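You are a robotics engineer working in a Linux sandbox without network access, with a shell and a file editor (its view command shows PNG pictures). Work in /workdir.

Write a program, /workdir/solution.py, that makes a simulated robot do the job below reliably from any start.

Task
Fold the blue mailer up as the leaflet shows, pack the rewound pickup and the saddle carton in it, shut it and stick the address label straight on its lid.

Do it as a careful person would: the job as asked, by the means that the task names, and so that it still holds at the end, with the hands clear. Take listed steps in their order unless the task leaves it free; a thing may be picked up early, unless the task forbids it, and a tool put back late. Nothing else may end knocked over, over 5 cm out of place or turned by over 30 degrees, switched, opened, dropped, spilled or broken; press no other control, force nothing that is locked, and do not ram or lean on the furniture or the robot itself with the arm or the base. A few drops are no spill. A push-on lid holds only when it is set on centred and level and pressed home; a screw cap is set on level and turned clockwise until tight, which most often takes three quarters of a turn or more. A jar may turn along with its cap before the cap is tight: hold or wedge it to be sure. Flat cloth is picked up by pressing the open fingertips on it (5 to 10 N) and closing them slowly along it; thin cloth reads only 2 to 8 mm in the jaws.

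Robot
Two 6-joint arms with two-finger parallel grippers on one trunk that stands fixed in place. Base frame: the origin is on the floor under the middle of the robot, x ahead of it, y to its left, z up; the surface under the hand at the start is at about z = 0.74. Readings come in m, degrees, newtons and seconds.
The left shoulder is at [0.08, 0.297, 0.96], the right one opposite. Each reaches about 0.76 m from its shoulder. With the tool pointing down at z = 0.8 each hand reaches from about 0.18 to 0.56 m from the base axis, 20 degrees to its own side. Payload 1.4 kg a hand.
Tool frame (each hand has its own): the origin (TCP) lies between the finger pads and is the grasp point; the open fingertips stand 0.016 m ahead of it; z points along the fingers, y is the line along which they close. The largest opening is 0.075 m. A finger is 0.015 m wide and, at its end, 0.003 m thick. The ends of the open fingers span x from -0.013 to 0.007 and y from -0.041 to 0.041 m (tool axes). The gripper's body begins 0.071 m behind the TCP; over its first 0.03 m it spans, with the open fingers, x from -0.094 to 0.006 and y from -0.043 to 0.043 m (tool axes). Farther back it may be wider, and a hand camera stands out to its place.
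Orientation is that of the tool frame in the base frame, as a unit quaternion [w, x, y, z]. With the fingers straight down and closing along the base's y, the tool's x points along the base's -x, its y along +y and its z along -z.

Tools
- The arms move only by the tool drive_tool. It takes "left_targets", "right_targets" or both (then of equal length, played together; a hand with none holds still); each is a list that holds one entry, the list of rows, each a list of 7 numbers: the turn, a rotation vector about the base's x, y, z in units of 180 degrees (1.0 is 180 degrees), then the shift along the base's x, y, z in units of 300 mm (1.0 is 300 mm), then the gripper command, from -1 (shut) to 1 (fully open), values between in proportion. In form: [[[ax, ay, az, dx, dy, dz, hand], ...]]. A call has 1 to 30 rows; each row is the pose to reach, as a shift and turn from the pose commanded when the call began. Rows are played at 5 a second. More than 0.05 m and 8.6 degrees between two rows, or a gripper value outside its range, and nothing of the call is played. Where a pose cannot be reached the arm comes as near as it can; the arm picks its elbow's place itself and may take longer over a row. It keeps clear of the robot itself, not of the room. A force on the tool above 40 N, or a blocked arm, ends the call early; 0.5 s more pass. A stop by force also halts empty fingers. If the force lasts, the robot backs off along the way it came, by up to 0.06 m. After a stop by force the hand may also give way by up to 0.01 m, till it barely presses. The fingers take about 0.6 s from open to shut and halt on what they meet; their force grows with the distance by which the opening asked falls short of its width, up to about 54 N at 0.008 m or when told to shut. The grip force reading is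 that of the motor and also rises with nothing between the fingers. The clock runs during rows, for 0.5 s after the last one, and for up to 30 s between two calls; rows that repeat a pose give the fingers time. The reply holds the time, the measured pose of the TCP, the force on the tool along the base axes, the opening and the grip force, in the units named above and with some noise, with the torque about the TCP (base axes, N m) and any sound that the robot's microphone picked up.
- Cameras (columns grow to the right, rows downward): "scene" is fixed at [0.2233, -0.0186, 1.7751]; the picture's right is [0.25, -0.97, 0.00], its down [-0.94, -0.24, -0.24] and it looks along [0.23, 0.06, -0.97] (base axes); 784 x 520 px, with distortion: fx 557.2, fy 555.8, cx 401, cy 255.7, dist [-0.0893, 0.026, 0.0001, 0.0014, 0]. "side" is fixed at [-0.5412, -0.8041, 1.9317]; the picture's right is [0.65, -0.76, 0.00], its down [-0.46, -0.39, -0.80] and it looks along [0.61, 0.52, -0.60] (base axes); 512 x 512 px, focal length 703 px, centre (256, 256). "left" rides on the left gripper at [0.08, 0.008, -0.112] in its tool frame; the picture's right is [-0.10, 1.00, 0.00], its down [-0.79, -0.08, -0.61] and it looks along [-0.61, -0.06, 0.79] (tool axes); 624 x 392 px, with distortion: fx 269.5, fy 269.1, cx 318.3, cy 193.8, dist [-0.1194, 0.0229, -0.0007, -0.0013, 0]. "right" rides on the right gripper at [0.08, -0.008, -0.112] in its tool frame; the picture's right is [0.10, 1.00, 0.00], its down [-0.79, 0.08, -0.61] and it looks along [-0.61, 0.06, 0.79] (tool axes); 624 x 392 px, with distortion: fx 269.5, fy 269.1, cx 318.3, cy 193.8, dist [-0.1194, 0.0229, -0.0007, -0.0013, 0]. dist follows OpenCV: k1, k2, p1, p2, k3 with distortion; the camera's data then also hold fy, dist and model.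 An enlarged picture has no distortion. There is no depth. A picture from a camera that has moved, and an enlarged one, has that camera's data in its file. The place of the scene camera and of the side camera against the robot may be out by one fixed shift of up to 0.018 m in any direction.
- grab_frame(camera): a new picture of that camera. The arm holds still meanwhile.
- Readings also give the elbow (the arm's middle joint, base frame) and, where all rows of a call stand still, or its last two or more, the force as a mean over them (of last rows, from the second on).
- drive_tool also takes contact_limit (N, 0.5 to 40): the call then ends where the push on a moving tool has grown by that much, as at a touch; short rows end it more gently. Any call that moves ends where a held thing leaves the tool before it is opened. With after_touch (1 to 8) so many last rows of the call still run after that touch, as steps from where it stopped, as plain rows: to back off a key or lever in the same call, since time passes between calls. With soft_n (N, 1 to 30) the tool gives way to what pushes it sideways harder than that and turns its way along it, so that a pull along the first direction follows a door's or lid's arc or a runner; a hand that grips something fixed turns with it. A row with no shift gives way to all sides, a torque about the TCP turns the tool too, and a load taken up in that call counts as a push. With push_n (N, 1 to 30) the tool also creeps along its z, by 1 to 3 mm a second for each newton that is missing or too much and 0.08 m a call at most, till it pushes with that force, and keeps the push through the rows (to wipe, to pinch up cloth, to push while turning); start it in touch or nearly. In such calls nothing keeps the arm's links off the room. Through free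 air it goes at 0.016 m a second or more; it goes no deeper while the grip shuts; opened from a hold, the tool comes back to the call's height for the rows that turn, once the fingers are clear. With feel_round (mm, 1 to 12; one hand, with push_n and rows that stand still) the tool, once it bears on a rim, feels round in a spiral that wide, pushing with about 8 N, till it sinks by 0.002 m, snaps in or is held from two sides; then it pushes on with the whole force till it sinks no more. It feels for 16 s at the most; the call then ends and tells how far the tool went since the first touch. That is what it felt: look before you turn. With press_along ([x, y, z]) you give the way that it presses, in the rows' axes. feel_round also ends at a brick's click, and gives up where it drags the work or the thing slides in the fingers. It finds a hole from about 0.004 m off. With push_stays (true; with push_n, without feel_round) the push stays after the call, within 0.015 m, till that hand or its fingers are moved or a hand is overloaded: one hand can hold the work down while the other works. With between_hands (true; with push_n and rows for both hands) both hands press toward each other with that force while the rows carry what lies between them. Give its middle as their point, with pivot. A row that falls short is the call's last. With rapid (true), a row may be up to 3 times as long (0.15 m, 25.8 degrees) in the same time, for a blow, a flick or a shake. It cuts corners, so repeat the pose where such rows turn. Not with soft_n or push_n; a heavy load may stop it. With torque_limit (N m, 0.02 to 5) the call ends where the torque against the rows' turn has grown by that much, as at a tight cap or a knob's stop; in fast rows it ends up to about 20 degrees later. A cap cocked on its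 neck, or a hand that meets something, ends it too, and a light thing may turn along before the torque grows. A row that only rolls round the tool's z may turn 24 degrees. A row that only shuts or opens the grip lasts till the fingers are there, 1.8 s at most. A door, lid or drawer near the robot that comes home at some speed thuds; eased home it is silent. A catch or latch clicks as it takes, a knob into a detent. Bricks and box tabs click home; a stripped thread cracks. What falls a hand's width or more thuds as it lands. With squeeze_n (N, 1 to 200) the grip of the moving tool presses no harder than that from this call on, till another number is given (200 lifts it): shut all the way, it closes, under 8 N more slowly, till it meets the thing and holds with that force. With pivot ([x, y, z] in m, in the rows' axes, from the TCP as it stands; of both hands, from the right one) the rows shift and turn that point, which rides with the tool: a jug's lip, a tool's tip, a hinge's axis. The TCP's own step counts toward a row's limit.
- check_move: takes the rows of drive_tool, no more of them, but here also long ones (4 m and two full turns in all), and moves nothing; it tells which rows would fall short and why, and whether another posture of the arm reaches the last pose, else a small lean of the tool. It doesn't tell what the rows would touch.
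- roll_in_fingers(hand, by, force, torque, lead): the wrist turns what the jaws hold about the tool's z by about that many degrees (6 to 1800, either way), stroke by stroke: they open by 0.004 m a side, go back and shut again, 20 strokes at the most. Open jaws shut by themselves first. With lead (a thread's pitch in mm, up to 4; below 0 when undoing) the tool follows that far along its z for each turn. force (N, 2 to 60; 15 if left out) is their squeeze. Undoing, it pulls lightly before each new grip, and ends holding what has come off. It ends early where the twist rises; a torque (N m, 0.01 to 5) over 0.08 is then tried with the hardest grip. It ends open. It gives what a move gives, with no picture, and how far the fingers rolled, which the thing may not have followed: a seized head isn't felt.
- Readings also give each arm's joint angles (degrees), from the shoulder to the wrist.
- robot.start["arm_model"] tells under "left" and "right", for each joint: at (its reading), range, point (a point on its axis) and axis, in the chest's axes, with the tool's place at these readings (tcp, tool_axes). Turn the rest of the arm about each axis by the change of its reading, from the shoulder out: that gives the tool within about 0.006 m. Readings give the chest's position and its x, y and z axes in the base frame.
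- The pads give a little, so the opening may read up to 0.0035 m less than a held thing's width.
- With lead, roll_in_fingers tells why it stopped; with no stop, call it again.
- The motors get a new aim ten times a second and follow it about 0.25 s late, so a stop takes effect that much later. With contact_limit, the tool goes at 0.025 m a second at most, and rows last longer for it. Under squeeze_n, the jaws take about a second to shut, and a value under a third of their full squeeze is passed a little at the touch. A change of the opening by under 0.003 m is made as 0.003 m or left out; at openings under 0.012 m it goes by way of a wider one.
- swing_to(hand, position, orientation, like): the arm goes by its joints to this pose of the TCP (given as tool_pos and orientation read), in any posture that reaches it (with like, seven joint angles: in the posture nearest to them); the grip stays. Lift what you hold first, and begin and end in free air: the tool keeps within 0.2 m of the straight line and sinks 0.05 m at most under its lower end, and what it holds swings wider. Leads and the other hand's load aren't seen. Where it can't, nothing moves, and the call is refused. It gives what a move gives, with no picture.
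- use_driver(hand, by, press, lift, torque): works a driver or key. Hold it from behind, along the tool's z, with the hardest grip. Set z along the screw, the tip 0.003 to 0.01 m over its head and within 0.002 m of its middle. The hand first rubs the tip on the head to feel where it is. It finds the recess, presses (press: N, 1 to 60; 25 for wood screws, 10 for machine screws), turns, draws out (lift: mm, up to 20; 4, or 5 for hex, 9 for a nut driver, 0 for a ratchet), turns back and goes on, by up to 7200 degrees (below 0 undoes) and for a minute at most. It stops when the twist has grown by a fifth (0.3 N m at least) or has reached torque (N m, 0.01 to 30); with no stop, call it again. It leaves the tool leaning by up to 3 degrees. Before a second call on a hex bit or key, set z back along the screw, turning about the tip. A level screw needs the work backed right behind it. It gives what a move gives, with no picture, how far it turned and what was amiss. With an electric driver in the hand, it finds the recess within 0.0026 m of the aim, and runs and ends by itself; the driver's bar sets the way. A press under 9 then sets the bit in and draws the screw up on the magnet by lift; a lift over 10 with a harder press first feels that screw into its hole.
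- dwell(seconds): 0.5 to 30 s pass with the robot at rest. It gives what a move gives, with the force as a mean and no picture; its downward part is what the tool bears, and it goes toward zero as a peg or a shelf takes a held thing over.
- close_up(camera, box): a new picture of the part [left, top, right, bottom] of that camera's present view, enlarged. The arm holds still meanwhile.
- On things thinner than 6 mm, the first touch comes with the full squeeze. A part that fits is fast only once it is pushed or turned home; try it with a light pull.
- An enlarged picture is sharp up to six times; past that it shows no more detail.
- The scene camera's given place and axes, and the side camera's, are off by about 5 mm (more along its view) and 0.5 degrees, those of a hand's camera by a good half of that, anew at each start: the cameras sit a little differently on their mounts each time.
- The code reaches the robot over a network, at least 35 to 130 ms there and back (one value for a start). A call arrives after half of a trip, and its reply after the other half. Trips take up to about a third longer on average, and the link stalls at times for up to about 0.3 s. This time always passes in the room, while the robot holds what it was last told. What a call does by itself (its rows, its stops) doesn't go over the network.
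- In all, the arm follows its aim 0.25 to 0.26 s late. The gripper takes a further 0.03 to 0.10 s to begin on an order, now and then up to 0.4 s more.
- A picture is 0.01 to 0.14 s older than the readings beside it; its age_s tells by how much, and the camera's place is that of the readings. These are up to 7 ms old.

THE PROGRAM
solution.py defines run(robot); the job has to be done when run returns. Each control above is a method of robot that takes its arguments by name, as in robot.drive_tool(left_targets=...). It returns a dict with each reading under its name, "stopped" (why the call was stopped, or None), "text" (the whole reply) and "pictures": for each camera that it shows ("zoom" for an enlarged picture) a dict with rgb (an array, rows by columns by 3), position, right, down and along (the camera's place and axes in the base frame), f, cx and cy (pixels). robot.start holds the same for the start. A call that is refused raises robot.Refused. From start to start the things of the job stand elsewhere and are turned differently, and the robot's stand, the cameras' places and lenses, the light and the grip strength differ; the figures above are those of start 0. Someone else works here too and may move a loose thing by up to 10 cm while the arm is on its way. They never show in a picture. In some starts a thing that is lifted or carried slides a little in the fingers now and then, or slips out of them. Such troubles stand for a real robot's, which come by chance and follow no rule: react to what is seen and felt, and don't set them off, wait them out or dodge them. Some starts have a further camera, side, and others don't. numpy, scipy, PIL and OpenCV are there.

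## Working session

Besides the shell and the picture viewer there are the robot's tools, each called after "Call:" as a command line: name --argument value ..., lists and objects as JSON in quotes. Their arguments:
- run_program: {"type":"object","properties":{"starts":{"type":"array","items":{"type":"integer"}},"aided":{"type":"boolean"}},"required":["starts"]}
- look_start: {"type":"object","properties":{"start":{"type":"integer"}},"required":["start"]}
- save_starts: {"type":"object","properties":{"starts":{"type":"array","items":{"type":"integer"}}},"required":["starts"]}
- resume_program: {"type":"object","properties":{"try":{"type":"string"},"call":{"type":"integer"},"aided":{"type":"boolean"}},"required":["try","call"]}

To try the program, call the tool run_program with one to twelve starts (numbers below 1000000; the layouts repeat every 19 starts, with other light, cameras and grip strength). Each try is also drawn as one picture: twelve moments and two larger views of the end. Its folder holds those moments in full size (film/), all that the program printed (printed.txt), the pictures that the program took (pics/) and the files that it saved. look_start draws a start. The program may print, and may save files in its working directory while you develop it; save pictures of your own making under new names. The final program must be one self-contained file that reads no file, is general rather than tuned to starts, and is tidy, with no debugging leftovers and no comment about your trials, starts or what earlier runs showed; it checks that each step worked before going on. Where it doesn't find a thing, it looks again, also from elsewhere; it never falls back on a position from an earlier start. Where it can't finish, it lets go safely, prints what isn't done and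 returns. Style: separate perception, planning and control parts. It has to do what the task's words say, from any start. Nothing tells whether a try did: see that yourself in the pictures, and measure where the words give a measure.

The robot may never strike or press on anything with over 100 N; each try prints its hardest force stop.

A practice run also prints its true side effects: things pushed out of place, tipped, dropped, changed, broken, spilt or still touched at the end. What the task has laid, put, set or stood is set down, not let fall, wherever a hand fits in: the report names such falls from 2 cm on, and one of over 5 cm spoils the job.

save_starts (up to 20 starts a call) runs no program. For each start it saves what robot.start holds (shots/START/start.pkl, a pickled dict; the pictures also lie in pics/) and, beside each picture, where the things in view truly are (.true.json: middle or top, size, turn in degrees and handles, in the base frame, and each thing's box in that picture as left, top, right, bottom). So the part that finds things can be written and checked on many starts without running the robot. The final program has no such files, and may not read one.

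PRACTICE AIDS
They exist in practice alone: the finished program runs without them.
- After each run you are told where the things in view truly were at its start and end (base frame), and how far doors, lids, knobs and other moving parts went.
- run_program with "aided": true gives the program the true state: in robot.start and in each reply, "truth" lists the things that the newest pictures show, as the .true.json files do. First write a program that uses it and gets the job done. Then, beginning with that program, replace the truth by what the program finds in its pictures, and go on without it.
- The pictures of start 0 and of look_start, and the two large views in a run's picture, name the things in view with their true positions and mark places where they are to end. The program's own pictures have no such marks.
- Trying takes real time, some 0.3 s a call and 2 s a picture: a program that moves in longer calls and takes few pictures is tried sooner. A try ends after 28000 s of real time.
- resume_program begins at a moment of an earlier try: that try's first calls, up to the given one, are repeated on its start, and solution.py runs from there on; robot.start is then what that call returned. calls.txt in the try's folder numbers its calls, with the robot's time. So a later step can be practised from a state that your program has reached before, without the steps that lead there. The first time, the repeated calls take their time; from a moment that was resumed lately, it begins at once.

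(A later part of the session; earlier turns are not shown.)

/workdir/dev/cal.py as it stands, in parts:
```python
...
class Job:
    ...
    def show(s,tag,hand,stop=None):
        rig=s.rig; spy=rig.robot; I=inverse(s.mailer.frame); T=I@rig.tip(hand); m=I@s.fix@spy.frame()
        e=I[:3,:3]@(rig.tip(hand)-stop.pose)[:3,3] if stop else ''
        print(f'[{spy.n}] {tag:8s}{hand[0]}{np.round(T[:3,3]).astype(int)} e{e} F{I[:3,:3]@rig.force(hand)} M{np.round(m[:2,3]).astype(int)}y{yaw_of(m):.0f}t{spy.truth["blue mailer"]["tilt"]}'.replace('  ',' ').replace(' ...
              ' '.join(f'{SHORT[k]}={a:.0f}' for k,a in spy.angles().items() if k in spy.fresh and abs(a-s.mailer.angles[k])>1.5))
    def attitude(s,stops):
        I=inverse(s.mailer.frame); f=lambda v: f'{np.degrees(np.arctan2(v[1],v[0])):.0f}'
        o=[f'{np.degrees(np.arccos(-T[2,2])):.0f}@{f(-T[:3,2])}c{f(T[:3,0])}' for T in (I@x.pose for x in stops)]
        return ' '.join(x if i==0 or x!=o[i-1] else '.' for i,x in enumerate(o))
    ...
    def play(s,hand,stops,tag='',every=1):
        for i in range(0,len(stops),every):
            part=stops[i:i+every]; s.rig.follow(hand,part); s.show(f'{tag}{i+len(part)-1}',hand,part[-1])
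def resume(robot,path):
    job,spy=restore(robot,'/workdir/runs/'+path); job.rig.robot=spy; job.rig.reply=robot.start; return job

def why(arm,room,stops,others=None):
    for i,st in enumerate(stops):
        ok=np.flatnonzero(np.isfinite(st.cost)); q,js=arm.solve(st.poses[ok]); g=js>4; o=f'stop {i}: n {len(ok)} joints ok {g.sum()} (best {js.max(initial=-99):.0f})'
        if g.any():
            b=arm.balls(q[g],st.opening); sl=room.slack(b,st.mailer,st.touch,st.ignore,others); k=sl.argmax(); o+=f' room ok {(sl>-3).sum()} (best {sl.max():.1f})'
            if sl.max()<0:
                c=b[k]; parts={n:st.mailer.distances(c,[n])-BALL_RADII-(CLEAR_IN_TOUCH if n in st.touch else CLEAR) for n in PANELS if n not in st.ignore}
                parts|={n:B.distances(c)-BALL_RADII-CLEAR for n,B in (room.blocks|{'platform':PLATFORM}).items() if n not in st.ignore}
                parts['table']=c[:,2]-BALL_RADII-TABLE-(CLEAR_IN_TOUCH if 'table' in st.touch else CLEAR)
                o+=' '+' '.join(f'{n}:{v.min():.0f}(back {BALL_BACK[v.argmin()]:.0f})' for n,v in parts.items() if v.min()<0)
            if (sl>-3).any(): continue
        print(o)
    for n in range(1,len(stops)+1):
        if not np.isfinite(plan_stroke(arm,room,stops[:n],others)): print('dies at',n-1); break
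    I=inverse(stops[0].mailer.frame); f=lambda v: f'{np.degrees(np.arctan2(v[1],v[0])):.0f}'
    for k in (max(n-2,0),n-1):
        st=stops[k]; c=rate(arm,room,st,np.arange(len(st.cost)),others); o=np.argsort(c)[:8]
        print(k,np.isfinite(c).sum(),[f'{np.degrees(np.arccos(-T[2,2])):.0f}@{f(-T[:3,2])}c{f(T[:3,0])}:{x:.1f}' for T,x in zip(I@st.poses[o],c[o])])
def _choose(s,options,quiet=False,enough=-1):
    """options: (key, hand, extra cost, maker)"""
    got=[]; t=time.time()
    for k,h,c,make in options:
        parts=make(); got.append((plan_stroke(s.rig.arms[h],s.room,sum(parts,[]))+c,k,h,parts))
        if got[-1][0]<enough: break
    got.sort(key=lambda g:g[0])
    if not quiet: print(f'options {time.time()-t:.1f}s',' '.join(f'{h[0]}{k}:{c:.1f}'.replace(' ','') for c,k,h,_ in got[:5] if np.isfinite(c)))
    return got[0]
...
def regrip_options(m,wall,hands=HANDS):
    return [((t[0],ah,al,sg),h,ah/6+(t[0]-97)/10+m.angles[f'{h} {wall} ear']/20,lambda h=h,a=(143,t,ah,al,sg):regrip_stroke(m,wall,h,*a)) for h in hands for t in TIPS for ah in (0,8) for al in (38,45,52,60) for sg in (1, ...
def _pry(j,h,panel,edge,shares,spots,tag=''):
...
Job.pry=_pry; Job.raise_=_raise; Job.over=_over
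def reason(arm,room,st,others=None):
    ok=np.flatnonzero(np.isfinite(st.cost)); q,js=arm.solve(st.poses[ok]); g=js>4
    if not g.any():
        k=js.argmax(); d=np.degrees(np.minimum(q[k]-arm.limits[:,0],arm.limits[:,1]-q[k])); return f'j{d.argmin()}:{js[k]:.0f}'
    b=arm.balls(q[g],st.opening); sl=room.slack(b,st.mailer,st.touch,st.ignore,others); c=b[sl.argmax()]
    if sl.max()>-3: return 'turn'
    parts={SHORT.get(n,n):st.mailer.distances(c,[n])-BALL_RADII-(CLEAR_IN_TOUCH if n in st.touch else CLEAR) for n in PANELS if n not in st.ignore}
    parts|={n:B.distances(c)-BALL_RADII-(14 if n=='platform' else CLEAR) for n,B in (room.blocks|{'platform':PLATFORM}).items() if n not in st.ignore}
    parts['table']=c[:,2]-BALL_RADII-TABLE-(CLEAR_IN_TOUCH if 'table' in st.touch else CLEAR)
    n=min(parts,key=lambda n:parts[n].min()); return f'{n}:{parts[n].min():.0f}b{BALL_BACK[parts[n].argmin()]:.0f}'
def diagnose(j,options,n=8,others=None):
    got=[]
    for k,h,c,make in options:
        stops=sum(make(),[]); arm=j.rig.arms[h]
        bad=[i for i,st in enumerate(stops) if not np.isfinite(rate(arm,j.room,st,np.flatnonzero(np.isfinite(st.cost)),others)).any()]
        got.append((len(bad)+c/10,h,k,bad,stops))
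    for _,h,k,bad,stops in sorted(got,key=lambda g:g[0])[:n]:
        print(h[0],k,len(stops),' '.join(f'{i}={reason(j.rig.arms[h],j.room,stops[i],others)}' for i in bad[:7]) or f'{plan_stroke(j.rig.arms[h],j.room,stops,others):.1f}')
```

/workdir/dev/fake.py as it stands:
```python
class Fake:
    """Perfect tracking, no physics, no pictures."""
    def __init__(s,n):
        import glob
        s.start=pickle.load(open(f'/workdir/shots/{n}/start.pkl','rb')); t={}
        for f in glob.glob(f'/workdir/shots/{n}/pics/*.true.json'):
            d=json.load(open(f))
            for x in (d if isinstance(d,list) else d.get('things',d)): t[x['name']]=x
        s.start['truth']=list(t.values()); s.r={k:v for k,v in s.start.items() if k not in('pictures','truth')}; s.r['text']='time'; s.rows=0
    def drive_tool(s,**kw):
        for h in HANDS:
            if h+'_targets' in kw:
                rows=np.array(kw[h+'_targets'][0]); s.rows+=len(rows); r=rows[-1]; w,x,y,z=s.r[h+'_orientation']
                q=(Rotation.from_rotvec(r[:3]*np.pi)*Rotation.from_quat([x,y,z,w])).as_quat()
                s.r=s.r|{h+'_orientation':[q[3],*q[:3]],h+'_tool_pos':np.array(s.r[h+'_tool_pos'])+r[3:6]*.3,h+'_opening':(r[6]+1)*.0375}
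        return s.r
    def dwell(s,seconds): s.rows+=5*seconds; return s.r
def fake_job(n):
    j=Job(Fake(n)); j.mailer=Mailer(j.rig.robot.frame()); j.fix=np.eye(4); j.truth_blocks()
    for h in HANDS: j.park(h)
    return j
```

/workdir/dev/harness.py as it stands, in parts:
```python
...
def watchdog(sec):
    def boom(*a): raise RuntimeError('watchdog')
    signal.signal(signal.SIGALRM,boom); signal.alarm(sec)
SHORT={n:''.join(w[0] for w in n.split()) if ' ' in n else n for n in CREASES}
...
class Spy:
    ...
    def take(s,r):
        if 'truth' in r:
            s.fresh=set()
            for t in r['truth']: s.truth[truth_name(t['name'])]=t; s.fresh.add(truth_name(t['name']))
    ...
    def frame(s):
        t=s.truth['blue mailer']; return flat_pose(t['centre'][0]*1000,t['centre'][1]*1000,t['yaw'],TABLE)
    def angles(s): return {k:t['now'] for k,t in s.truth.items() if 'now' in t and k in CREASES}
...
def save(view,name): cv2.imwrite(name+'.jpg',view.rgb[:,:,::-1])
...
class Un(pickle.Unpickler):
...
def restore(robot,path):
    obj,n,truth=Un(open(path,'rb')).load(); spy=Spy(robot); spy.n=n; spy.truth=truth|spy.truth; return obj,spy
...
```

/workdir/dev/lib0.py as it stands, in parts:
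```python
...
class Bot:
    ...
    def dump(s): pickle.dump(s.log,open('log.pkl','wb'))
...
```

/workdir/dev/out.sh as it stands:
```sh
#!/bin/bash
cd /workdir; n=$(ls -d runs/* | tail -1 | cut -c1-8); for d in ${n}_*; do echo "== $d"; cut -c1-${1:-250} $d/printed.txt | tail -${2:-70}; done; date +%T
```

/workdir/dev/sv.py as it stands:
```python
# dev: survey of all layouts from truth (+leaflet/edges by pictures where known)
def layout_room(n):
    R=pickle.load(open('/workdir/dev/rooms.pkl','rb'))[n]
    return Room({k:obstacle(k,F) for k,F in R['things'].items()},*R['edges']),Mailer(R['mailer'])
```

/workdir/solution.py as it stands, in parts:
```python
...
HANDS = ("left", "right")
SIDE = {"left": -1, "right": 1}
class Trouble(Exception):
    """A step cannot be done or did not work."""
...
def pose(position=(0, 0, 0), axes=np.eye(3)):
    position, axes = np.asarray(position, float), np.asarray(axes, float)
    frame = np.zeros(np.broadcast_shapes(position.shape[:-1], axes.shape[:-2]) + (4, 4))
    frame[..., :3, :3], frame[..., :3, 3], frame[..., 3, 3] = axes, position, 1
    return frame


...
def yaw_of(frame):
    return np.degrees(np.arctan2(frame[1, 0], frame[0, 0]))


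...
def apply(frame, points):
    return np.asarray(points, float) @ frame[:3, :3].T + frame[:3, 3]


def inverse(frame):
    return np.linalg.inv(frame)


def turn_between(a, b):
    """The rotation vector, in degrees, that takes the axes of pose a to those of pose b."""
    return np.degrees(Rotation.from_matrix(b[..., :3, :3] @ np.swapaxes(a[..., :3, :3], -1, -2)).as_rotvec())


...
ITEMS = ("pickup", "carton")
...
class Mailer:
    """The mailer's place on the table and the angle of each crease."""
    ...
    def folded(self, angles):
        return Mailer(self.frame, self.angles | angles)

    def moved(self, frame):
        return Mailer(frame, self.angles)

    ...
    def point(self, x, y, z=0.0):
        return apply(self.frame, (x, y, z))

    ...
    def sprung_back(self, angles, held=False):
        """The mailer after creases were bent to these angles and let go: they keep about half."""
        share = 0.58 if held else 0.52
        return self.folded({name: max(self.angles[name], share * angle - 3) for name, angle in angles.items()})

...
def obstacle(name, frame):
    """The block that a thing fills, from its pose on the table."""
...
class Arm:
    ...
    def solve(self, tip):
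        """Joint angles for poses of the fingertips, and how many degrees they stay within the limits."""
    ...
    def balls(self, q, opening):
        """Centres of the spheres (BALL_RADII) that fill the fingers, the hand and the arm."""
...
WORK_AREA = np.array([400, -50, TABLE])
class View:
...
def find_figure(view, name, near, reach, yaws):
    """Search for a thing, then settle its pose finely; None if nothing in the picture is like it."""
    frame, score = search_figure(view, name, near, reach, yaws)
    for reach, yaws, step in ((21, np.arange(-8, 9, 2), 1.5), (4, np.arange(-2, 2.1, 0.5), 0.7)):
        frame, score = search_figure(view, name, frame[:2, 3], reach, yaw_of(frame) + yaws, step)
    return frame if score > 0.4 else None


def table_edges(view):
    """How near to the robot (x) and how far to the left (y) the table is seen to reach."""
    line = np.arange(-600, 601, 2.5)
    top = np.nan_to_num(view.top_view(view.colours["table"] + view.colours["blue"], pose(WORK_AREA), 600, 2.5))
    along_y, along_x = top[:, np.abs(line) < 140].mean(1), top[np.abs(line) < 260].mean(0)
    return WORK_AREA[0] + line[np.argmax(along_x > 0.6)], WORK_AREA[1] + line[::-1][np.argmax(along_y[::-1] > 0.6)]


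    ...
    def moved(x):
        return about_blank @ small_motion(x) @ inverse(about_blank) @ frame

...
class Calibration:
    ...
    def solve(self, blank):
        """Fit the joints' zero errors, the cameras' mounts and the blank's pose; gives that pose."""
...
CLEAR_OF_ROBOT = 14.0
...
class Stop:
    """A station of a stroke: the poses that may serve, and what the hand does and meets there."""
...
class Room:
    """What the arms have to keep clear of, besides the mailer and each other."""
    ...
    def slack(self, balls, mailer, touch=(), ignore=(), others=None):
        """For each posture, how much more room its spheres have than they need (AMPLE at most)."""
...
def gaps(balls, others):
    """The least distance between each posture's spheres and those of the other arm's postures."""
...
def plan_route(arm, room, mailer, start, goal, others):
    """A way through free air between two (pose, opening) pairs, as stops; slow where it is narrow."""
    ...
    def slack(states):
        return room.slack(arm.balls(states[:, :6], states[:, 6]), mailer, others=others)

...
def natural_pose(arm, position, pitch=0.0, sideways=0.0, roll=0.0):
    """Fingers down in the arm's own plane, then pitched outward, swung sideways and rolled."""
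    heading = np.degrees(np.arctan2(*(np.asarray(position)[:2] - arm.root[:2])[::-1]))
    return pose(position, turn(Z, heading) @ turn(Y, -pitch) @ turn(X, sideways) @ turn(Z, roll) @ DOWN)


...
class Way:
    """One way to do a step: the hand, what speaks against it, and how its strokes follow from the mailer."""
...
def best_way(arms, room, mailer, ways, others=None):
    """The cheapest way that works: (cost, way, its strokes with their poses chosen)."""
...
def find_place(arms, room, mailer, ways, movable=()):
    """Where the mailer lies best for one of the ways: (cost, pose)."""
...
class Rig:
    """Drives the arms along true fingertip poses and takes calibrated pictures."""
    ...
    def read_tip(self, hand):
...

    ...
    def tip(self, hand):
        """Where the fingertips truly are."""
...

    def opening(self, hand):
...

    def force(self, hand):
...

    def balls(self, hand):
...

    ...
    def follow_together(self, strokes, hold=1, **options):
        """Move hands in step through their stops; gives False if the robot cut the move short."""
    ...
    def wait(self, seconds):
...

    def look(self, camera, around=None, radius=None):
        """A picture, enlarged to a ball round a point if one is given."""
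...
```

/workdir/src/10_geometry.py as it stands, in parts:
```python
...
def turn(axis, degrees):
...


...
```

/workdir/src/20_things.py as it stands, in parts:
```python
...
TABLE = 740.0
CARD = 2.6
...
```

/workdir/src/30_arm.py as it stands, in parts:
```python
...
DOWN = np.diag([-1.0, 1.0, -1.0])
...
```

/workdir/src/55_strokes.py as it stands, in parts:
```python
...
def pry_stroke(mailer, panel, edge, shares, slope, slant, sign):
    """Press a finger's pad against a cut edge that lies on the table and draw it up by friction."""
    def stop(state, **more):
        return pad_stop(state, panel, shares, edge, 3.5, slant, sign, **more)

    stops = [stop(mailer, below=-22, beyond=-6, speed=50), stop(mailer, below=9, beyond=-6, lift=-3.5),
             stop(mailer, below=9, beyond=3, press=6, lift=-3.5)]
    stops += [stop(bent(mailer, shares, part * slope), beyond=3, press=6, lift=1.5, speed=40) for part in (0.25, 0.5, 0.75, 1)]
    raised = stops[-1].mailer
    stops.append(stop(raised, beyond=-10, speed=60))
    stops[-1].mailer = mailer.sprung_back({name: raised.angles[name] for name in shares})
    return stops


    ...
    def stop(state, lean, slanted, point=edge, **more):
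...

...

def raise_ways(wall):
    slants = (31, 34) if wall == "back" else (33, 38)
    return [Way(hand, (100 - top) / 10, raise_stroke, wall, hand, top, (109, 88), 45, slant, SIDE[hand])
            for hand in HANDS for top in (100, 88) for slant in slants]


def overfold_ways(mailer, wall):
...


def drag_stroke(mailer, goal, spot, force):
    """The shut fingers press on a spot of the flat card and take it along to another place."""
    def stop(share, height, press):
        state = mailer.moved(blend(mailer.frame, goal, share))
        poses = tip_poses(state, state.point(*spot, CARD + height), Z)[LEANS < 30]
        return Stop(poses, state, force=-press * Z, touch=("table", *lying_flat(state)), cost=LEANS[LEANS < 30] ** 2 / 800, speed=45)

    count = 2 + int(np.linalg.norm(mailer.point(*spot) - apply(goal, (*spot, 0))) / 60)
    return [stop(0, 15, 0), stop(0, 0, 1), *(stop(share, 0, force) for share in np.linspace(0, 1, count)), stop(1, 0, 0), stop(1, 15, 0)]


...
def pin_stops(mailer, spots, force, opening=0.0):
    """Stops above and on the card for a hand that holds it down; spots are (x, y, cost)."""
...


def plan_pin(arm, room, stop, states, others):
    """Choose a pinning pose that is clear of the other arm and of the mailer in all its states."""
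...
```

```bash
cd /workdir && cat > src/70_job.py <<'E'
# ======================================================================================
# The job
# ======================================================================================

OTHER = {"left": "right", "right": "left"}
CALIBRATION_POSES = [(0, 0, 0, 0, 170), (25, 30, 80, -30, 110), (-20, -30, 70, 30, 120), (30, -25, -20, 0, 100),
                     (-15, 30, -70, 20, 120), (20, 0, -100, -20, 130), (-25, 0, 20, 40, 90), (35, 10, 110, 0, 90)]
PIN_FORCE = 22.0


class Worker:
    """What all steps share: the state of the things, moves through free air, holding and shifting the mailer."""

    def __init__(self, robot):
        self.rig = Rig(robot)
        self.room = Room()
        self.mailer = Mailer(pose(WORK_AREA))
        self.things = {}
        self.pins = {}

    def note(self, name, frame):
        self.things[name], self.room.blocks[name] = frame, obstacle(name, frame)

    def go(self, hand, goal, opening):
        rig = self.rig
        start = rig.tip(hand), rig.opening(hand)
        return rig.follow(hand, plan_route(rig.arms[hand], self.room, self.mailer, start, (goal, opening), rig.balls(OTHER[hand])))

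    def park(self, hand, opening=0.0):
        self.unpin(hand)
        goal = natural_pose(self.rig.arms[hand], (300, -SIDE[hand] * 430, 1000))
        if np.linalg.norm((goal - self.rig.tip(hand))[:3, 3]) > 30:
            self.go(hand, goal, opening)

    def swept(self, hand, stops):
        arm = self.rig.arms[hand]
        return arm.balls(arm.solve(np.array([stop.pose for stop in stops]))[0], np.array([stop.opening for stop in stops]))

    def make_room(self, hand, stops):
        """Take the other hand away if it is near these stops."""
        if gaps(self.swept(hand, stops[::2]), self.rig.balls(OTHER[hand])).min() < 35:
            self.park(OTHER[hand])

    def pin(self, hand, spots, stops, force=PIN_FORCE):
        """Hold the card down at one of the spots, clear of the other hand's stops."""
        rig, swept = self.rig, self.swept(OTHER[hand], stops[::2] + stops[-1:])
        if hand in self.pins and gaps(rig.balls(hand), swept)[0] > CLEAR_OF_ROBOT and all(
                self.room.slack(rig.balls(hand), stop.mailer, self.pins[hand].touch)[0] > -3 for stop in stops[::2]):
            return
        pin = pin_stops(self.mailer, spots, force)
        if not np.isfinite(plan_pin(rig.arms[hand], self.room, pin, [stop.mailer for stop in stops[2::2]], swept)):
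            raise Trouble("no place to hold the mailer down")
        self.unpin(hand)
        self.make_room(hand, [pin])
        self.go(hand, pose(15 * Z) @ pin.pose, 0)
        rig.follow(hand, [Stop(pin.pose, self.mailer, 0, -Z, speed=30), pin])
        self.pins[hand] = pin

    def unpin(self, hand):
        if hand in self.pins:
            at = self.pins.pop(hand).pose
            self.rig.follow(hand, [Stop(at, self.mailer, speed=40), Stop(pose(15 * Z) @ at, self.mailer)])

    def drag(self, goal):
        """Slide the mailer to another place, one hand on each side flap."""
        strokes = {}
        for hand in HANDS:
            self.unpin(hand)
            ways = [Way(hand, abs(x - 115) / 40 + abs(y) / 40, drag_stroke, goal, (SIDE[hand] * x, y), 6) for x in (115, 175, 65) for y in (0, -30, 30)]
            cost, _, found = best_way(self.rig.arms, self.room, self.mailer, ways)
            if found is None:
                raise Trouble("no way to slide the mailer")
            strokes[hand] = found[0]
        for hand in HANDS:
            self.make_room(hand, strokes[hand][:1])
            self.go(hand, strokes[hand][0].pose, 0)
        self.rig.follow_together({hand: stops[1:] for hand, stops in strokes.items()})
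        self.mailer = self.mailer.moved(goal)
        self.observe("scene")

    def choose(self, ways, slide=True):
        """The best of some ways and its strokes; the mailer is slid elsewhere first if that is much better."""
        arms = self.rig.arms
        cost, way, strokes = best_way(arms, self.room, self.mailer, ways)
        for _ in range(3 * slide):
            if cost < 4.5:
                break
            better, place = find_place(arms, self.room, self.mailer, ways)
            if better + 1 > cost:
                break
            self.drag(place)
            cost, way, strokes = best_way(arms, self.room, self.mailer, ways)
        if way is None:
            raise Trouble("no way to reach the card")
        return way, strokes


E
python3 - <<'E'
p='/workdir/src/55_strokes.py'; s=open(p).read()
s=s.replace('''    count = 2 + int(np.linalg.norm(mailer.point(*spot) - apply(goal, (*spot, 0))) / 60)
    return [stop(0, 15, 0), stop(0, 0, 1), *(stop(share, 0, force) for share in np.linspace(0, 1, count)), stop(1, 0, 0), stop(1, 15, 0)]''','''    count = 2 + int(np.linalg.norm((goal - mailer.frame)[:2, 3]) / 70 + np.linalg.norm(turn_between(mailer.frame, goal)) / 18)
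    pressed = [stop(share, 0, force) for share in np.linspace(0, 1, count)]
    return [[stop(0, 15, 0), stop(0, 0, 1), *pressed, stop(1, 0, 0), stop(1, 15, 0)]]''')
s=s.replace('''    stops[-1].mailer = mailer.sprung_back({name: raised.angles[name] for name in shares})
    return stops
''','''    stops[-1].mailer = mailer.sprung_back({name: raised.angles[name] for name in shares})
    return [stops]
''')
s=s.replace('''def raise_ways(wall):''','''def pry_ways(hand, panel, edge, shares, slope):
    return [Way(hand, abs(slant) / 10, pry_stroke, panel, edge, shares, slope, slant, sign) for slant in (0, 20, -20) for sign in (1, -1)]


def raise_ways(wall):''')
open(p,'w').write(s)
E
cat > dev/job.py <<'E'
# ---------------- dev job
class Job(Worker):
    def __init__(s,robot): Worker.__init__(s,Spy(robot))
    def survey(s):
        v=s.rig.look('scene'); s.room=Room((),*table_edges(v)); ey=s.room.left_edge
        s.note('leaflet',find_figure(v,'leaflet',(660,0),220,np.arange(-110,-69,3))); s.note('feeder',find_figure(v,'feeder',(450,-330),220,np.arange(-150,-29,6)))
        for n in ITEMS: s.note(n,find_figure(v,n,(400,ey-230),240,np.arange(0,180,8)))
    def observe(s,cam='scene',name=None,move=True):
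        v=s.rig.look('scene',s.mailer.point(0,20,40),230) if cam=='scene' else s.rig.look(cam)
        if name: save(v,name)
        keep(s,v)
        spy=s.rig.robot; F=s.fix@spy.frame(); d=inverse(s.mailer.frame)@F
        if move and (np.linalg.norm(d[:2,3])>1.6 or abs(yaw_of(d))>1.1): s.mailer=s.mailer.moved(F); print('  moved',d[:2,3],round(yaw_of(d),1))
        s.mailer=s.mailer.folded({k:a for k,a in spy.angles().items() if k in spy.fresh})
        print(f'[{spy.n}] seen',' '.join(f'{SHORT[k]}={a:.0f}' for k,a in s.mailer.angles.items() if abs(a)>1.5))
    def drag(s,goal):
        print('drag to',goal[:2,3],round(yaw_of(goal)),'from',s.mailer.frame[:2,3],round(yaw_of(s.mailer.frame))); Worker.drag(s,goal)
    def choose(s,ways,slide=True):
        t=time.time(); way,st=Worker.choose(s,ways,slide)
        print(f'way {way.hand} {way.maker.__name__}{str([d for d in way.details if not isinstance(d,(dict,np.ndarray))]).replace(" ","")} {time.time()-t:.0f}s',s.attitude(sum(st,[]))); return way,st
    def pin(s,hand,*a,**k):
        old=s.pins.get(hand); Worker.pin(s,hand,*a,**k)
        if old is not s.pins[hand]: s.show('pin '+s.attitude([s.pins[hand]])+' ',hand,s.pins[hand])
    def show(s,tag,hand,stop=None):
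        rig=s.rig; spy=rig.robot; I=inverse(s.mailer.frame); T=I@rig.tip(hand); m=I@s.fix@spy.frame(); want=(stop.mailer if stop else s.mailer).angles
        e=I[:3,:3]@(rig.tip(hand)-stop.pose)[:3,3] if stop else np.zeros(0); r=lambda v:str(np.round(v).astype(int).tolist()).replace(' ','')
        print(f'[{spy.n}] {tag} {hand[0]}{r(T[:3,3])} e{r(e)} F{r(I[:3,:3]@rig.force(hand))} o{rig.opening(hand):.1f} M{r(m[:2,3])}y{yaw_of(m):.0f}t{spy.truth["blue mailer"]["tilt"]}',
              ' '.join(f'{SHORT[k]}={a:.0f}/{want[k]:.0f}' for k,a in spy.angles().items() if k in spy.fresh and max(abs(a-s.mailer.angles[k]),abs(a-want[k]))>2.5))
    def attitude(s,stops):
        I=inverse(s.mailer.frame); f=lambda v: f'{np.degrees(np.arctan2(v[1],v[0])):.0f}'
        o=[f'{np.degrees(np.arccos(-T[2,2])):.0f}@{f(-T[:3,2])}c{f(T[:3,0])}' for T in (I@x.pose for x in stops)]
        o=[x for i,x in enumerate(o) if i==0 or x!=o[i-1]]
        return ' '.join(o if len(o)<7 else [o[int(i)] for i in np.linspace(0,len(o)-1,6)])
    def zoom(s,h,name,r=35): save(s.rig.look(h,s.rig.tip(h)[:3,3],r),name)
    def play(s,hand,stops,tag='',every=99):
        for i in range(0,len(stops),every):
            part=stops[i:i+every]; s.rig.follow(hand,part); s.show(f'{tag}{i+len(part)-1}',hand,part[-1])
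    def approach(s,way,st):
        s.unpin(way.hand); s.make_room(way.hand,sum(st,[])); s.go(way.hand,st[0][0].pose,st[0][0].opening); s.observe(way.hand)
    def pry(s,h,panel,edge,shares,slope,spots,later):
        way,st=s.choose(pry_ways(h,panel,edge,shares,slope),False); s.unpin(h); s.pin(OTHER[h],spots,st[0]+later)
        s.go(h,st[0][0].pose,st[0][0].opening); s.observe(h); s.rig.follow(h,st[0][1:3]); s.play(h,st[0][3:-1],'pry'); s.play(h,st[0][-1:]); s.observe(h)
    def raise_wall(s,wall):
        way,st=s.choose(raise_ways(wall)); h=way.hand; k=SIDE[h]; w=1 if wall=='back' else -1; ear=f'{h} {wall} ear'
        s.pry(h,ear,(k*127.5,w*76),{ear:1},42,[(-k*x,w*y,abs(x-10)/30+abs(y-10)/30) for x in (10,35,50) for y in (-15,10)],st[0])
        way,(take,there,back)=s.choose([x for x in raise_ways(wall) if x.hand==h],False)
        s.go(h,take[0].pose,take[0].opening); s.observe(h); s.play(h,take[1:],'take',5); s.mailer=take[-1].mailer; s.unpin(OTHER[h]); s.make_room(h,there+back); s.park(OTHER[h])
        s.play(h,there,'turn',4); s.observe('scene',wall+'_up',False); s.play(h,back,'out',4); s.observe('scene')
    def overfold(s,wall):
        way,st=s.choose(overfold_ways(s.mailer,wall)); h=way.hand; s.approach(way,st); take,there,back=st
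        s.play(h,take[1:3],'take'); s.zoom(h,wall+'_take',50); s.play(h,take[3:],'grip')
        s.play(h,there,'turn',3); s.observe('scene',wall+'_over',False); s.rig.wait(15); s.play(h,back,'out',4); s.observe('scene',wall+'_done')
def keep(j,v):
    spy=j.rig.robot; os.makedirs('views',exist_ok=True)
    d={k:getattr(v,k) for k in ('frame','given','focal','centre','dist','hand')}; d['jpg']=cv2.imencode('.png',v.rgb)[1]
    d|=dict(truth=j.fix@spy.frame(),angles=j.mailer.angles|{k:a for k,a in spy.angles().items() if k in spy.fresh},fresh=set(spy.fresh),guess=(j.mailer.frame,j.mailer.angles),balls=[j.rig.balls(h)[0] for h in HANDS],things=dict(j.things))
    pickle.dump(d,open(f'views/{spy.n:03d}.pkl','wb'))
def resume(robot,path):
    j,spy=restore(robot,'/workdir/runs/'+path); j.rig.robot=spy; j.rig.reply=robot.start
    if not hasattr(j,'things'): j.things={}; j.pins={}; j.scene0=None; j.survey()
    return j
E
python3 - <<'E'
s=open('/workdir/dev/cal.py').read()
a=s.index('def why('); b=s.index('def _choose'); c=s.index('def reason(')
t=s[c:]
t=t.replace("def diagnose(j,options,n=8,others=None):","def diagnose(j,ways,n=8,others=None):").replace("for k,h,c,make in options:","for w in ways:\n        k,h,c=[d for d in w.details if not isinstance(d,(dict,np.ndarray))],w.hand,w.cost").replace("sum(make(),[])","sum(w.strokes(j.mailer),[])")
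open('/workdir/dev/job.py','a').write(s[a:b]+t)
E
cat > dev/mk.sh <<'E'
#!/bin/bash
cd /workdir; cat src/*.py dev/harness.py dev/job.py "$@" > solution.py; python3 -m py_compile solution.py; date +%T
E
cat > dev/dry.py <<'E'
import sys
exec(open('/workdir/solution.py').read()); exec(open('/workdir/dev/fake.py').read()); exec(open('/workdir/dev/sv.py').read())
os.makedirs('/tmp/dry',exist_ok=True); os.chdir('/tmp/dry'); N=int(sys.argv[1])
def resume(robot,path):
    job,spy=restore(robot,'/workdir/runs/'+path); job.rig.robot=spy
    robot.r=robot.r|{k:v for k,v in job.rig.reply.items() if k not in('truth','text')}; spy.truth=Un(open('/workdir/runs/'+path,'rb')).load()[2]
    if not hasattr(job,'things'): job.things={}; job.pins={}; job.room=layout_room(N)[0]
    return job
Job.zoom=Job.show=Job.observe=lambda *a,**k:None
def _play(s,hand,stops,tag="",every=1,**k): s.rig.follow(hand,stops); s.mailer=stops[-1].mailer
Job.play=_play
Rig.tip=lambda s,h: s.want[h] if h in getattr(s,'want',{}) else s.read_tip(h)
_follow=Rig.follow_together
def follow(s,strokes,*a,**k):
    r=_follow(s,strokes,*a,**k); s.want=getattr(s,'want',{})|{h:st[-1].pose for h,st in strokes.items()}; return r
Rig.follow_together=follow
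def checkpoint(*a): pass
f=Fake(N); run(f); print('sim s',f.rows/5)
E
cat > dev/e20.py <<'E'
def run(robot):
    watchdog(1500)
    j=resume(robot,'027_start6/ck_cal.pkl'); rig=j.rig; spy=rig.robot
    j.raise_wall('back'); checkpoint(j,j.rig,'b1')
    j.raise_wall('front'); checkpoint(j,j.rig,'f1')
    j.overfold('front'); checkpoint(j,j.rig,'f2')
    j.overfold('back'); checkpoint(j,j.rig,'b2')
E
dev/mk.sh dev/e20.py && time timeout 500 python3 dev/dry.py 6
```

```text
22:13:45
way left raise_stroke['back','left',100,(109,88),45,31,-1] 0s 15@142c-92 38@143c-102 40@161c-111 43@-154c-117 58@-151c-146 59@167c-128
way left pry_stroke['leftbackear',(-127.5,76),42,0,-1] 0s 4@-180c-90
way left raise_stroke['back','left',100,(109,88),45,31,-1] 0s 15@142c-92 38@143c-102 40@161c-111 43@-154c-117 58@-151c-146 59@167c-128
drag to [380. -20.] -60 from [ 382.9 -114.4] -69
way right raise_stroke['front','right',100,(109,88),45,38,1] 7s 16@-44c-92 41@-44c-105 52@-30c-122 47@-1c-135 52@5c-169 45@-11c-127
way right pry_stroke['rightfrontear',(127.5,-76),42,0,1] 0s 4@-0c-90
way right raise_stroke['front','right',100,(109,88),45,38,1] 0s 16@-44c-92 41@-44c-105 52@-30c-122 47@-1c-135 52@5c-169 45@-11c-127
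way left tilt_stroke[143,-35,38,-38,1] 0s 38@-176c178 42@157c-165 54@140c-152 51@142c-155 38@173c-176 38@-177c178
drag to [320. -40.] -80 from [380. -20.] -60
way right regrip_stroke['back','right',143,(111,85),12,59,-1] 4s 39@35c158 31@9c177 35@-27c-170 50@-48c-158 47@-45c-160 32@16c174
sim s 177.6
real	0m13.104s
user	0m13.934s
sys	0m0.080s
```

Call:
resume_program --try "027_start6" --call 34 --aided true

```text
start 6: the program crashed; ended at 179 s after 34 calls; force stops 0; side effects: none; picture: runs/028_start6/film.png
truly, at the start (base frame, m): blue mailer middle [0.386, -0.112, 0.741], turned -69.0 degrees; rewound pickup middle [0.363, 0.195, 0.748], turned -5.0 degrees; blue mailer inside top [0.39, -0.11, 0.743], turned -69.0 degrees; saddle carton middle [0.483, 0.137, 0.748], turned -30.0 degrees; address label middle [0.448, -0.36, 0.815], turned -127.0 degrees; blue mailer left inner wall middle [0.323, 0.053, 0.741], turned to -0.0 degrees (shut 90.0, open 0.0); blue mailer right front ear middle [0.349, -0.236, 0.741], turned to -0.0 degrees (shut 90.0, open 0.0); blue mailer left wall top middle [0.334, 0.023, 0.741], turned to -0.0 degrees (shut 90.0, open 0.0); blue mailer left outer wall middle [0.346, -0.007, 0.741], turned to -0.0 degrees (shut 90.0, open 0.0); blue mailer front wall middle [0.311, -0.141, 0.741], turned to 0.0 degrees (shut 90.0, open 0.0); blue mailer right outer wall middle [0.426, -0.217, 0.741], turned to -0.0 degrees (shut 90.0, open 0.0); blue mailer right wall top middle [0.438, -0.247, 0.741], turned to -0.0 degrees (shut 90.0, open 0.0); blue mailer left back ear middle [0.423, 0.012, 0.741], turned to 0.0 degrees (shut 90.0, open 0.0); blue mailer left front ear middle [0.276, -0.045, 0.741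], turned to -0.0 degrees (shut 90.0, open 0.0); blue mailer right inner wall middle [0.449, -0.277, 0.741], turned to -0.0 degrees (shut 90.0, open 0.0); blue mailer right back ear middle [0.497, -0.179, 0.741], turned to 0.0 degrees (shut 90.0, open 0.0)
truly, at the end (base frame, m): blue mailer middle [0.403, -0.103, 0.742], turned -89.0 degrees; rewound pickup middle [0.363, 0.195, 0.748], turned -5.0 degrees; blue mailer inside top [0.407, -0.103, 0.743], turned -89.0 degrees; saddle carton middle [0.483, 0.137, 0.748], turned -30.0 degrees; address label middle [0.448, -0.36, 0.815], turned -127.0 degrees; blue mailer left outer wall middle [0.4, 0.01, 0.741], turned to -0.0 degrees (shut 90.0, open 0.0); blue mailer right outer wall middle [0.405, -0.215, 0.742], turned to -0.0 degrees (shut 90.0, open 0.0); blue mailer left wall top middle [0.399, 0.042, 0.742], turned to 0.9 degrees (shut 90.0, open 0.0); blue mailer right wall top middle [0.406, -0.248, 0.742], turned to 0.5 degrees (shut 90.0, open 0.0); blue mailer left back ear middle [0.47, 0.0, 0.763], turned to 16.5 degrees (shut 90.0, open 0.0); blue mailer right front ear middle [0.326, -0.207, 0.742], turned to 0.1 degrees (shut 90.0, open 0.0); blue mailer left inner wall middle [0.399, 0.073, 0.742], turned to -0.0 degrees (shut 90.0, open 0.0); blue mailer right inner wall middle [0.407, -0.279, 0.742], turned to 0.3 degrees (shut 90.0, open 0.0); blue mailer right back ear middle [0.478, -0.203, 0.758], turned to 0.0 degrees (shut 90.0, open 0.0); blue mailer left front ear middle [0.321, -0.002, 0.742], turned to 1.0 degrees (shut 90.0, open 0.0); blue mailer left lid wing middle [0.538, -0.007, 0.808], turned to 0.0 degrees (shut 90.0, open 0.0)
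truly, parts that move: blue mailer left inner wall turns from 90 (shut) to 0 (open) degrees: -0 at the start, -0 to -0 on the way, -0 at the end; blue mailer right front ear turns from 90 (shut) to 0 (open) degrees: -0 at the start, -0 to 1.2 on the way, 0.1 at the end; blue mailer left wall top turns from 90 (shut) to 0 (open) degrees: -0 at the start, -0 to 0.9 on the way, 0.9 at the end; blue mailer left outer wall turns from 90 (shut) to 0 (open) degrees: -0 at the start, -0 to 0.3 on the way, -0 at the end; blue mailer front wall turns from 90 (shut) to 0 (open) degrees: 0 at the start, 0 to 3.5 on the way, 0.1 at the end; blue mailer right outer wall turns from 90 (shut) to 0 (open) degrees: -0 at the start, -0 to 0.5 on the way, -0 at the end; blue mailer right wall top turns from 90 (shut) to 0 (open) degrees: -0 at the start, -0 to 0.5 on the way, 0.5 at the end; blue mailer left back ear turns from 90 (shut) to 0 (open) degrees: 0 at the start, 0 to 45.1 on the way, 16.5 at the end
way left raise_stroke['back','left',100,(109,88),45,31,-1] 0s 15@142c-92 38@143c-102 40@161c-111 43@-154c-117 58@-151c-146 59@167c-128
way left pry_stroke['leftbackear',(-127.5,76),42,0,-1] 0s 4@-180c-90
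[37] pin 0@-180c-135  r[13,9,0] e[3,-1,-3] F[-1,3,20] o0.0 M[0,0]y-0t0 
[39] seen 
[41] pry3 l[-94,78,26] e[-2,2,-5] F[-2,3,0] o43.4 M[0,0]y-0t0 lbe=33/42
[42] 0 l[-102,76,36] e[-1,0,-4] F[2,2,-2] o43.0 M[0,0]y-0t0 lbe=11/19
[43] seen lbe=11
way left raise_stroke['back','left',100,(109,88),45,31,-1] 0s 15@142c-92 38@143c-102 40@161c-111 43@-154c-117 58@-151c-146 59@167c-128
[45] seen lbe=11
[46] take4 l[-93,77,32] e[5,1,2] F[-1,0,0] o43.2 M[0,0]y-0t0 lbe=38/31
[47] take8 l[-102,84,22] e[-1,-4,0] F[0,-1,0] o2.0 M[0,0]y-0t0 lbe=45/45
[50] turn3 l[-100,55,43] e[0,-4,1] F[1,1,1] o2.0 M[4,3]y2t3 front=3/0 lbe=43/20 back=46/50
[51] turn7 l[-106,46,43] e[3,1,6] F[0,-1,2] o2.0 M[7,-1]y-0t6 front=4/0 lbe=1/20 back=94/100
[52] seen front=4 back=94
[53] out3 l[-103,61,41] e[0,-1,1] F[-3,-2,1] o2.0 M[6,7]y3t2 lbe=34/20 back=50/49
[54] out6 l[-144,80,54] e[1,1,-2] F[1,1,-1] o26.2 M[9,3]y4t0 lbe=17/20 back=42/49
  moved [8.7 3.1] 4.0
[55] seen back=42 lbe=17
CHECKPOINT b1 call 55
drag to [ 400. -140.] -110 from [ 388.8 -121.5] -65
  moved [-19.8  -8.4] 32.7
[59] seen back=39 lbe=16
drag to [ 400. -100.] -100 from [ 398.8 -118.5] -77
  moved [8.6 0.4] 13.7
[63] seen back=39 lbe=16
drag to [ 400. -100.] -100 from [ 398.9 -108.5] -86
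  moved [5.5 0.9] 10.7
[68] seen back=39 lbe=16
Traceback (most recent call last):
  File "solution.py", line 1510, in run
    j.raise_wall('front'); checkpoint(j,j.rig,'f1')
    ~~~~~~~~~~~~^^^^^^^^^
  File "solution.py", line 1451, in raise_wall
    way,st=s.choose(raise_ways(wall)); h=way.hand; k=SIDE[h]; w=1 if wall=='back' else -1; ear=f'{h} {wall} ear'
           ~~~~~~~~^^^^^^^^^^^^^^^^^^
  File "solution.py", line 1426, in choose
    t=time.time(); way,st=Worker.choose(s,ways,slide)
                          ~~~~~~~~~~~~~^^^^^^^^^^^^^^
  File "solution.py", line 1347, in choose
    raise Trouble("no way to reach the card")
<run_path>.Trouble: no way to reach the card
```

```bash
cd /workdir && dev/out.sh 220 90 | head -62
```

```text
== runs/028_start6
way left raise_stroke['back','left',100,(109,88),45,31,-1] 0s 15@142c-92 38@143c-102 40@161c-111 43@-154c-117 58@-151c-146 59@167c-128
way left pry_stroke['leftbackear',(-127.5,76),42,0,-1] 0s 4@-180c-90
[37] pin 0@-180c-135  r[13,9,0] e[3,-1,-3] F[-1,3,20] o0.0 M[0,0]y-0t0 
[39] seen 
[41] pry3 l[-94,78,26] e[-2,2,-5] F[-2,3,0] o43.4 M[0,0]y-0t0 lbe=33/42
[42] 0 l[-102,76,36] e[-1,0,-4] F[2,2,-2] o43.0 M[0,0]y-0t0 lbe=11/19
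[43] seen lbe=11
way left raise_stroke['back','left',100,(109,88),45,31,-1] 0s 15@142c-92 38@143c-102 40@161c-111 43@-154c-117 58@-151c-146 59@167c-128
[45] seen lbe=11
[46] take4 l[-93,77,32] e[5,1,2] F[-1,0,0] o43.2 M[0,0]y-0t0 lbe=38/31
[47] take8 l[-102,84,22] e[-1,-4,0] F[0,-1,0] o2.0 M[0,0]y-0t0 lbe=45/45
[50] turn3 l[-100,55,43] e[0,-4,1] F[1,1,1] o2.0 M[4,3]y2t3 front=3/0 lbe=43/20 back=46/50
[51] turn7 l[-106,46,43] e[3,1,6] F[0,-1,2] o2.0 M[7,-1]y-0t6 front=4/0 lbe=1/20 back=94/100
[52] seen front=4 back=94
[53] out3 l[-103,61,41] e[0,-1,1] F[-3,-2,1] o2.0 M[6,7]y3t2 lbe=34/20 back=50/49
[54] out6 l[-144,80,54] e[1,1,-2] F[1,1,-1] o26.2 M[9,3]y4t0 lbe=17/20 back=42/49
  moved [8.7 3.1] 4.0
[55] seen back=42 lbe=17
CHECKPOINT b1 call 55
drag to [ 400. -140.] -110 from [ 388.8 -121.5] -65
  moved [-19.8  -8.4] 32.7
[59] seen back=39 lbe=16
drag to [ 400. -100.] -100 from [ 398.8 -118.5] -77
  moved [8.6 0.4] 13.7
[63] seen back=39 lbe=16
drag to [ 400. -100.] -100 from [ 398.9 -108.5] -86
  moved [5.5 0.9] 10.7
[68] seen back=39 lbe=16
Traceback (most recent call last):
  File "solution.py", line 1510, in run
    j.raise_wall('front'); checkpoint(j,j.rig,'f1')
    ~~~~~~~~~~~~^^^^^^^^^
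  File "solution.py", line 1451, in raise_wall
    way,st=s.choose(raise_ways(wall)); h=way.hand; k=SIDE[h]; w=1 if wall=='back' else -1; ear=f'{h} {wall} ear'
           ~~~~~~~~^^^^^^^^^^^^^^^^^^
  File "solution.py", line 1426, in choose
    t=time.time(); way,st=Worker.choose(s,ways,slide)
                          ~~~~~~~~~~~~~^^^^^^^^^^^^^^
  File "solution.py", line 1347, in choose
    raise Trouble("no way to reach the card")
<run_path>.Trouble: no way to reach the card
22:16:16
```

```bash
cd /workdir && cat > dev/e21.py <<'E'
def run(robot):
    watchdog(600)
    j=resume(robot,'027_start6/ck_cal.pkl'); rig=j.rig; spy=rig.robot; h='left'; d=1
    for lean,pitch,op,F in ((0,0,0,3),(0,0,0,8),(0,0,0,16),(0,0,20,8),(15,0,0,8),(0,15,0,8),(0,-15,0,8),(0,0,60,8),(4,0,20,8)):
        m=j.mailer; ax=turn(X,lean)@turn(Y,pitch)@DOWN; up=abs(ax[2])@(6.5,3+op/2,0)
        P=lambda dy,z:pose(m.point(0,20,CARD+up+z)+dy*Y,ax)
        j.go(h,P(0,15),op); rig.follow(h,[Stop(P(0,0),m,op,-Z,speed=30),Stop(P(0,0),m,op,-F*Z,speed=30)]); a=rig.tip(h)[:3,3]; f0=rig.force(h)
        rig.follow(h,[Stop(P(30*d,0),m,op,-F*Z,speed=30)]); b=rig.tip(h)[:3,3]; f1=rig.force(h)
        rig.follow(h,[Stop(P(30*d,0),m,op),Stop(P(30*d,15),m,op)]); rig.look(h); G=j.fix@spy.frame()
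        print((lean,pitch,op,F),'hand',b-a,'z',round(a[2]-up-TABLE,1),'mailer',(G-m.frame)[:2,3],round(yaw_of(G)-yaw_of(m.frame)),f0,f1); j.mailer=m.moved(G); d=-d
E
dev/mk.sh dev/e21.py
```

```text
22:16:48
```

Call:
resume_program --try "027_start6" --call 34 --aided true

```text
start 6: the program crashed; ended at 68 s after 1 calls; force stops 0; side effects: none; picture: runs/029_start6/film.png
truly, at the start (base frame, m): blue mailer middle [0.386, -0.112, 0.741], turned -69.0 degrees; rewound pickup middle [0.363, 0.195, 0.748], turned -5.0 degrees; blue mailer inside top [0.39, -0.11, 0.743], turned -69.0 degrees; saddle carton middle [0.483, 0.137, 0.748], turned -30.0 degrees; address label middle [0.448, -0.36, 0.815], turned -127.0 degrees; blue mailer left inner wall middle [0.323, 0.053, 0.741], turned to -0.0 degrees (shut 90.0, open 0.0); blue mailer right front ear middle [0.349, -0.236, 0.741], turned to -0.0 degrees (shut 90.0, open 0.0); blue mailer left wall top middle [0.334, 0.023, 0.741], turned to -0.0 degrees (shut 90.0, open 0.0); blue mailer left outer wall middle [0.346, -0.007, 0.741], turned to -0.0 degrees (shut 90.0, open 0.0); blue mailer front wall middle [0.311, -0.141, 0.741], turned to 0.0 degrees (shut 90.0, open 0.0); blue mailer right outer wall middle [0.426, -0.217, 0.741], turned to -0.0 degrees (shut 90.0, open 0.0); blue mailer right wall top middle [0.438, -0.247, 0.741], turned to -0.0 degrees (shut 90.0, open 0.0); blue mailer left back ear middle [0.423, 0.012, 0.741], turned to 0.0 degrees (shut 90.0, open 0.0); blue mailer left front ear middle [0.276, -0.045, 0.741], turned to -0.0 degrees (shut 90.0, open 0.0); blue mailer right inner wall middle [0.449, -0.277, 0.741], turned to -0.0 degrees (shut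 90.0, open 0.0); blue mailer right back ear middle [0.497, -0.179, 0.741], turned to 0.0 degrees (shut 90.0, open 0.0)
truly, at the end (base frame, m): blue mailer middle [0.386, -0.112, 0.741], turned -69.0 degrees; rewound pickup middle [0.363, 0.195, 0.748], turned -5.0 degrees; blue mailer inside top [0.39, -0.11, 0.743], turned -69.0 degrees; saddle carton middle [0.483, 0.137, 0.748], turned -30.0 degrees; address label middle [0.448, -0.36, 0.815], turned -127.0 degrees; label feeder middle [0.482, -0.386, 0.777], turned -127.0 degrees; machine head middle [0.409, -0.541, 0.763], turned -86.0 degrees; machine head middle [0.409, -0.595, 0.763], turned -96.0 degrees; blue mailer right front ear middle [0.349, -0.236, 0.741], turned to -0.0 degrees (shut 90.0, open 0.0); blue mailer right inner wall middle [0.449, -0.277, 0.741], turned to -0.0 degrees (shut 90.0, open 0.0); blue mailer right wall top middle [0.438, -0.247, 0.741], turned to -0.0 degrees (shut 90.0, open 0.0); machine head middle [0.409, -0.645, 0.763], turned -87.0 degrees; blue mailer right outer wall middle [0.426, -0.217, 0.741], turned to -0.0 degrees (shut 90.0, open 0.0); machine head middle [0.409, -0.699, 0.763], turned -93.0 degrees; blue mailer front wall middle [0.311, -0.141, 0.741], turned to 0.0 degrees (shut 90.0, open 0.0); ukulele neck middle [0.31, -0.752, 0.767], turned -90.0 degrees
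truly, parts that move: blue mailer left inner wall turns from 90 (shut) to 0 (open) degrees: -0 at the start, -0 to -0 on the way, -0 at the end; blue mailer right front ear turns from 90 (shut) to 0 (open) degrees: -0 at the start, -0 to -0 on the way, -0 at the end; blue mailer left wall top turns from 90 (shut) to 0 (open) degrees: -0 at the start, -0 to -0 on the way, -0 at the end; blue mailer left outer wall turns from 90 (shut) to 0 (open) degrees: -0 at the start, -0 to -0 on the way, -0 at the end; blue mailer front wall turns from 90 (shut) to 0 (open) degrees: 0 at the start, 0 to 0 on the way, 0 at the end; blue mailer right outer wall turns from 90 (shut) to 0 (open) degrees: -0 at the start, -0 to -0 on the way, -0 at the end; blue mailer right wall top turns from 90 (shut) to 0 (open) degrees: -0 at the start, -0 to -0 on the way, -0 at the end; blue mailer left back ear turns from 90 (shut) to 0 (open) degrees: 0 at the start, 0 to 0 on the way, 0 at the end
Traceback (most recent call last):
  File "solution.py", line 1512, in run
    j.go(h,P(0,15),op); rig.follow(h,[Stop(P(0,0),m,op,-Z,speed=30),Stop(P(0,0),m,op,-F*Z,speed=30)]); a=rig.tip(h)[:3,3]; f0=rig.force(h)
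    ~~~~^^^^^^^^^^^^^^
  File "solution.py", line 1280, in go
    return rig.follow(hand, plan_route(rig.arms[hand], self.room, self.mailer, start, (goal, opening), rig.balls(OTHER[hand])))
           ~~~~~~~~~~^^^^^^^^^^^^^^^^^^^^^^^^^^^^^^^^^^^^^^^^^^^^^^^^^^^^^^^^^^^^^^^^^^^^^^^^^^^^^^^^^^^^^^^^^^^^^^^^^^^^^^^^^^
  File "solution.py", line 1193, in follow
    return self.follow_together({hand: stops}, hold, **options)
           ~~~~~~~~~~~~~~~~~~~~^^^^^^^^^^^^^^^^^^^^^^^^^^^^^^^^
  File "solution.py", line 1199, in follow_together
    path = poses[hand] = np.array([self.command[hand]] + [self.commanded(hand, stop) for stop in stops])
                                                          ~~~~~~~~~~~~~~^^^^^^^^^^^^
  File "solution.py", line 1189, in commanded
    raise Trouble(f"a pose is out of the {hand} arm's reach")
<run_path>.Trouble: a pose is out of the left arm's reach
```

```bash
cd /workdir && sed -i "s/h='left'; d=1/h='right'; d=1/" dev/e21.py && dev/mk.sh dev/e21.py
```

```text
22:17:11
```

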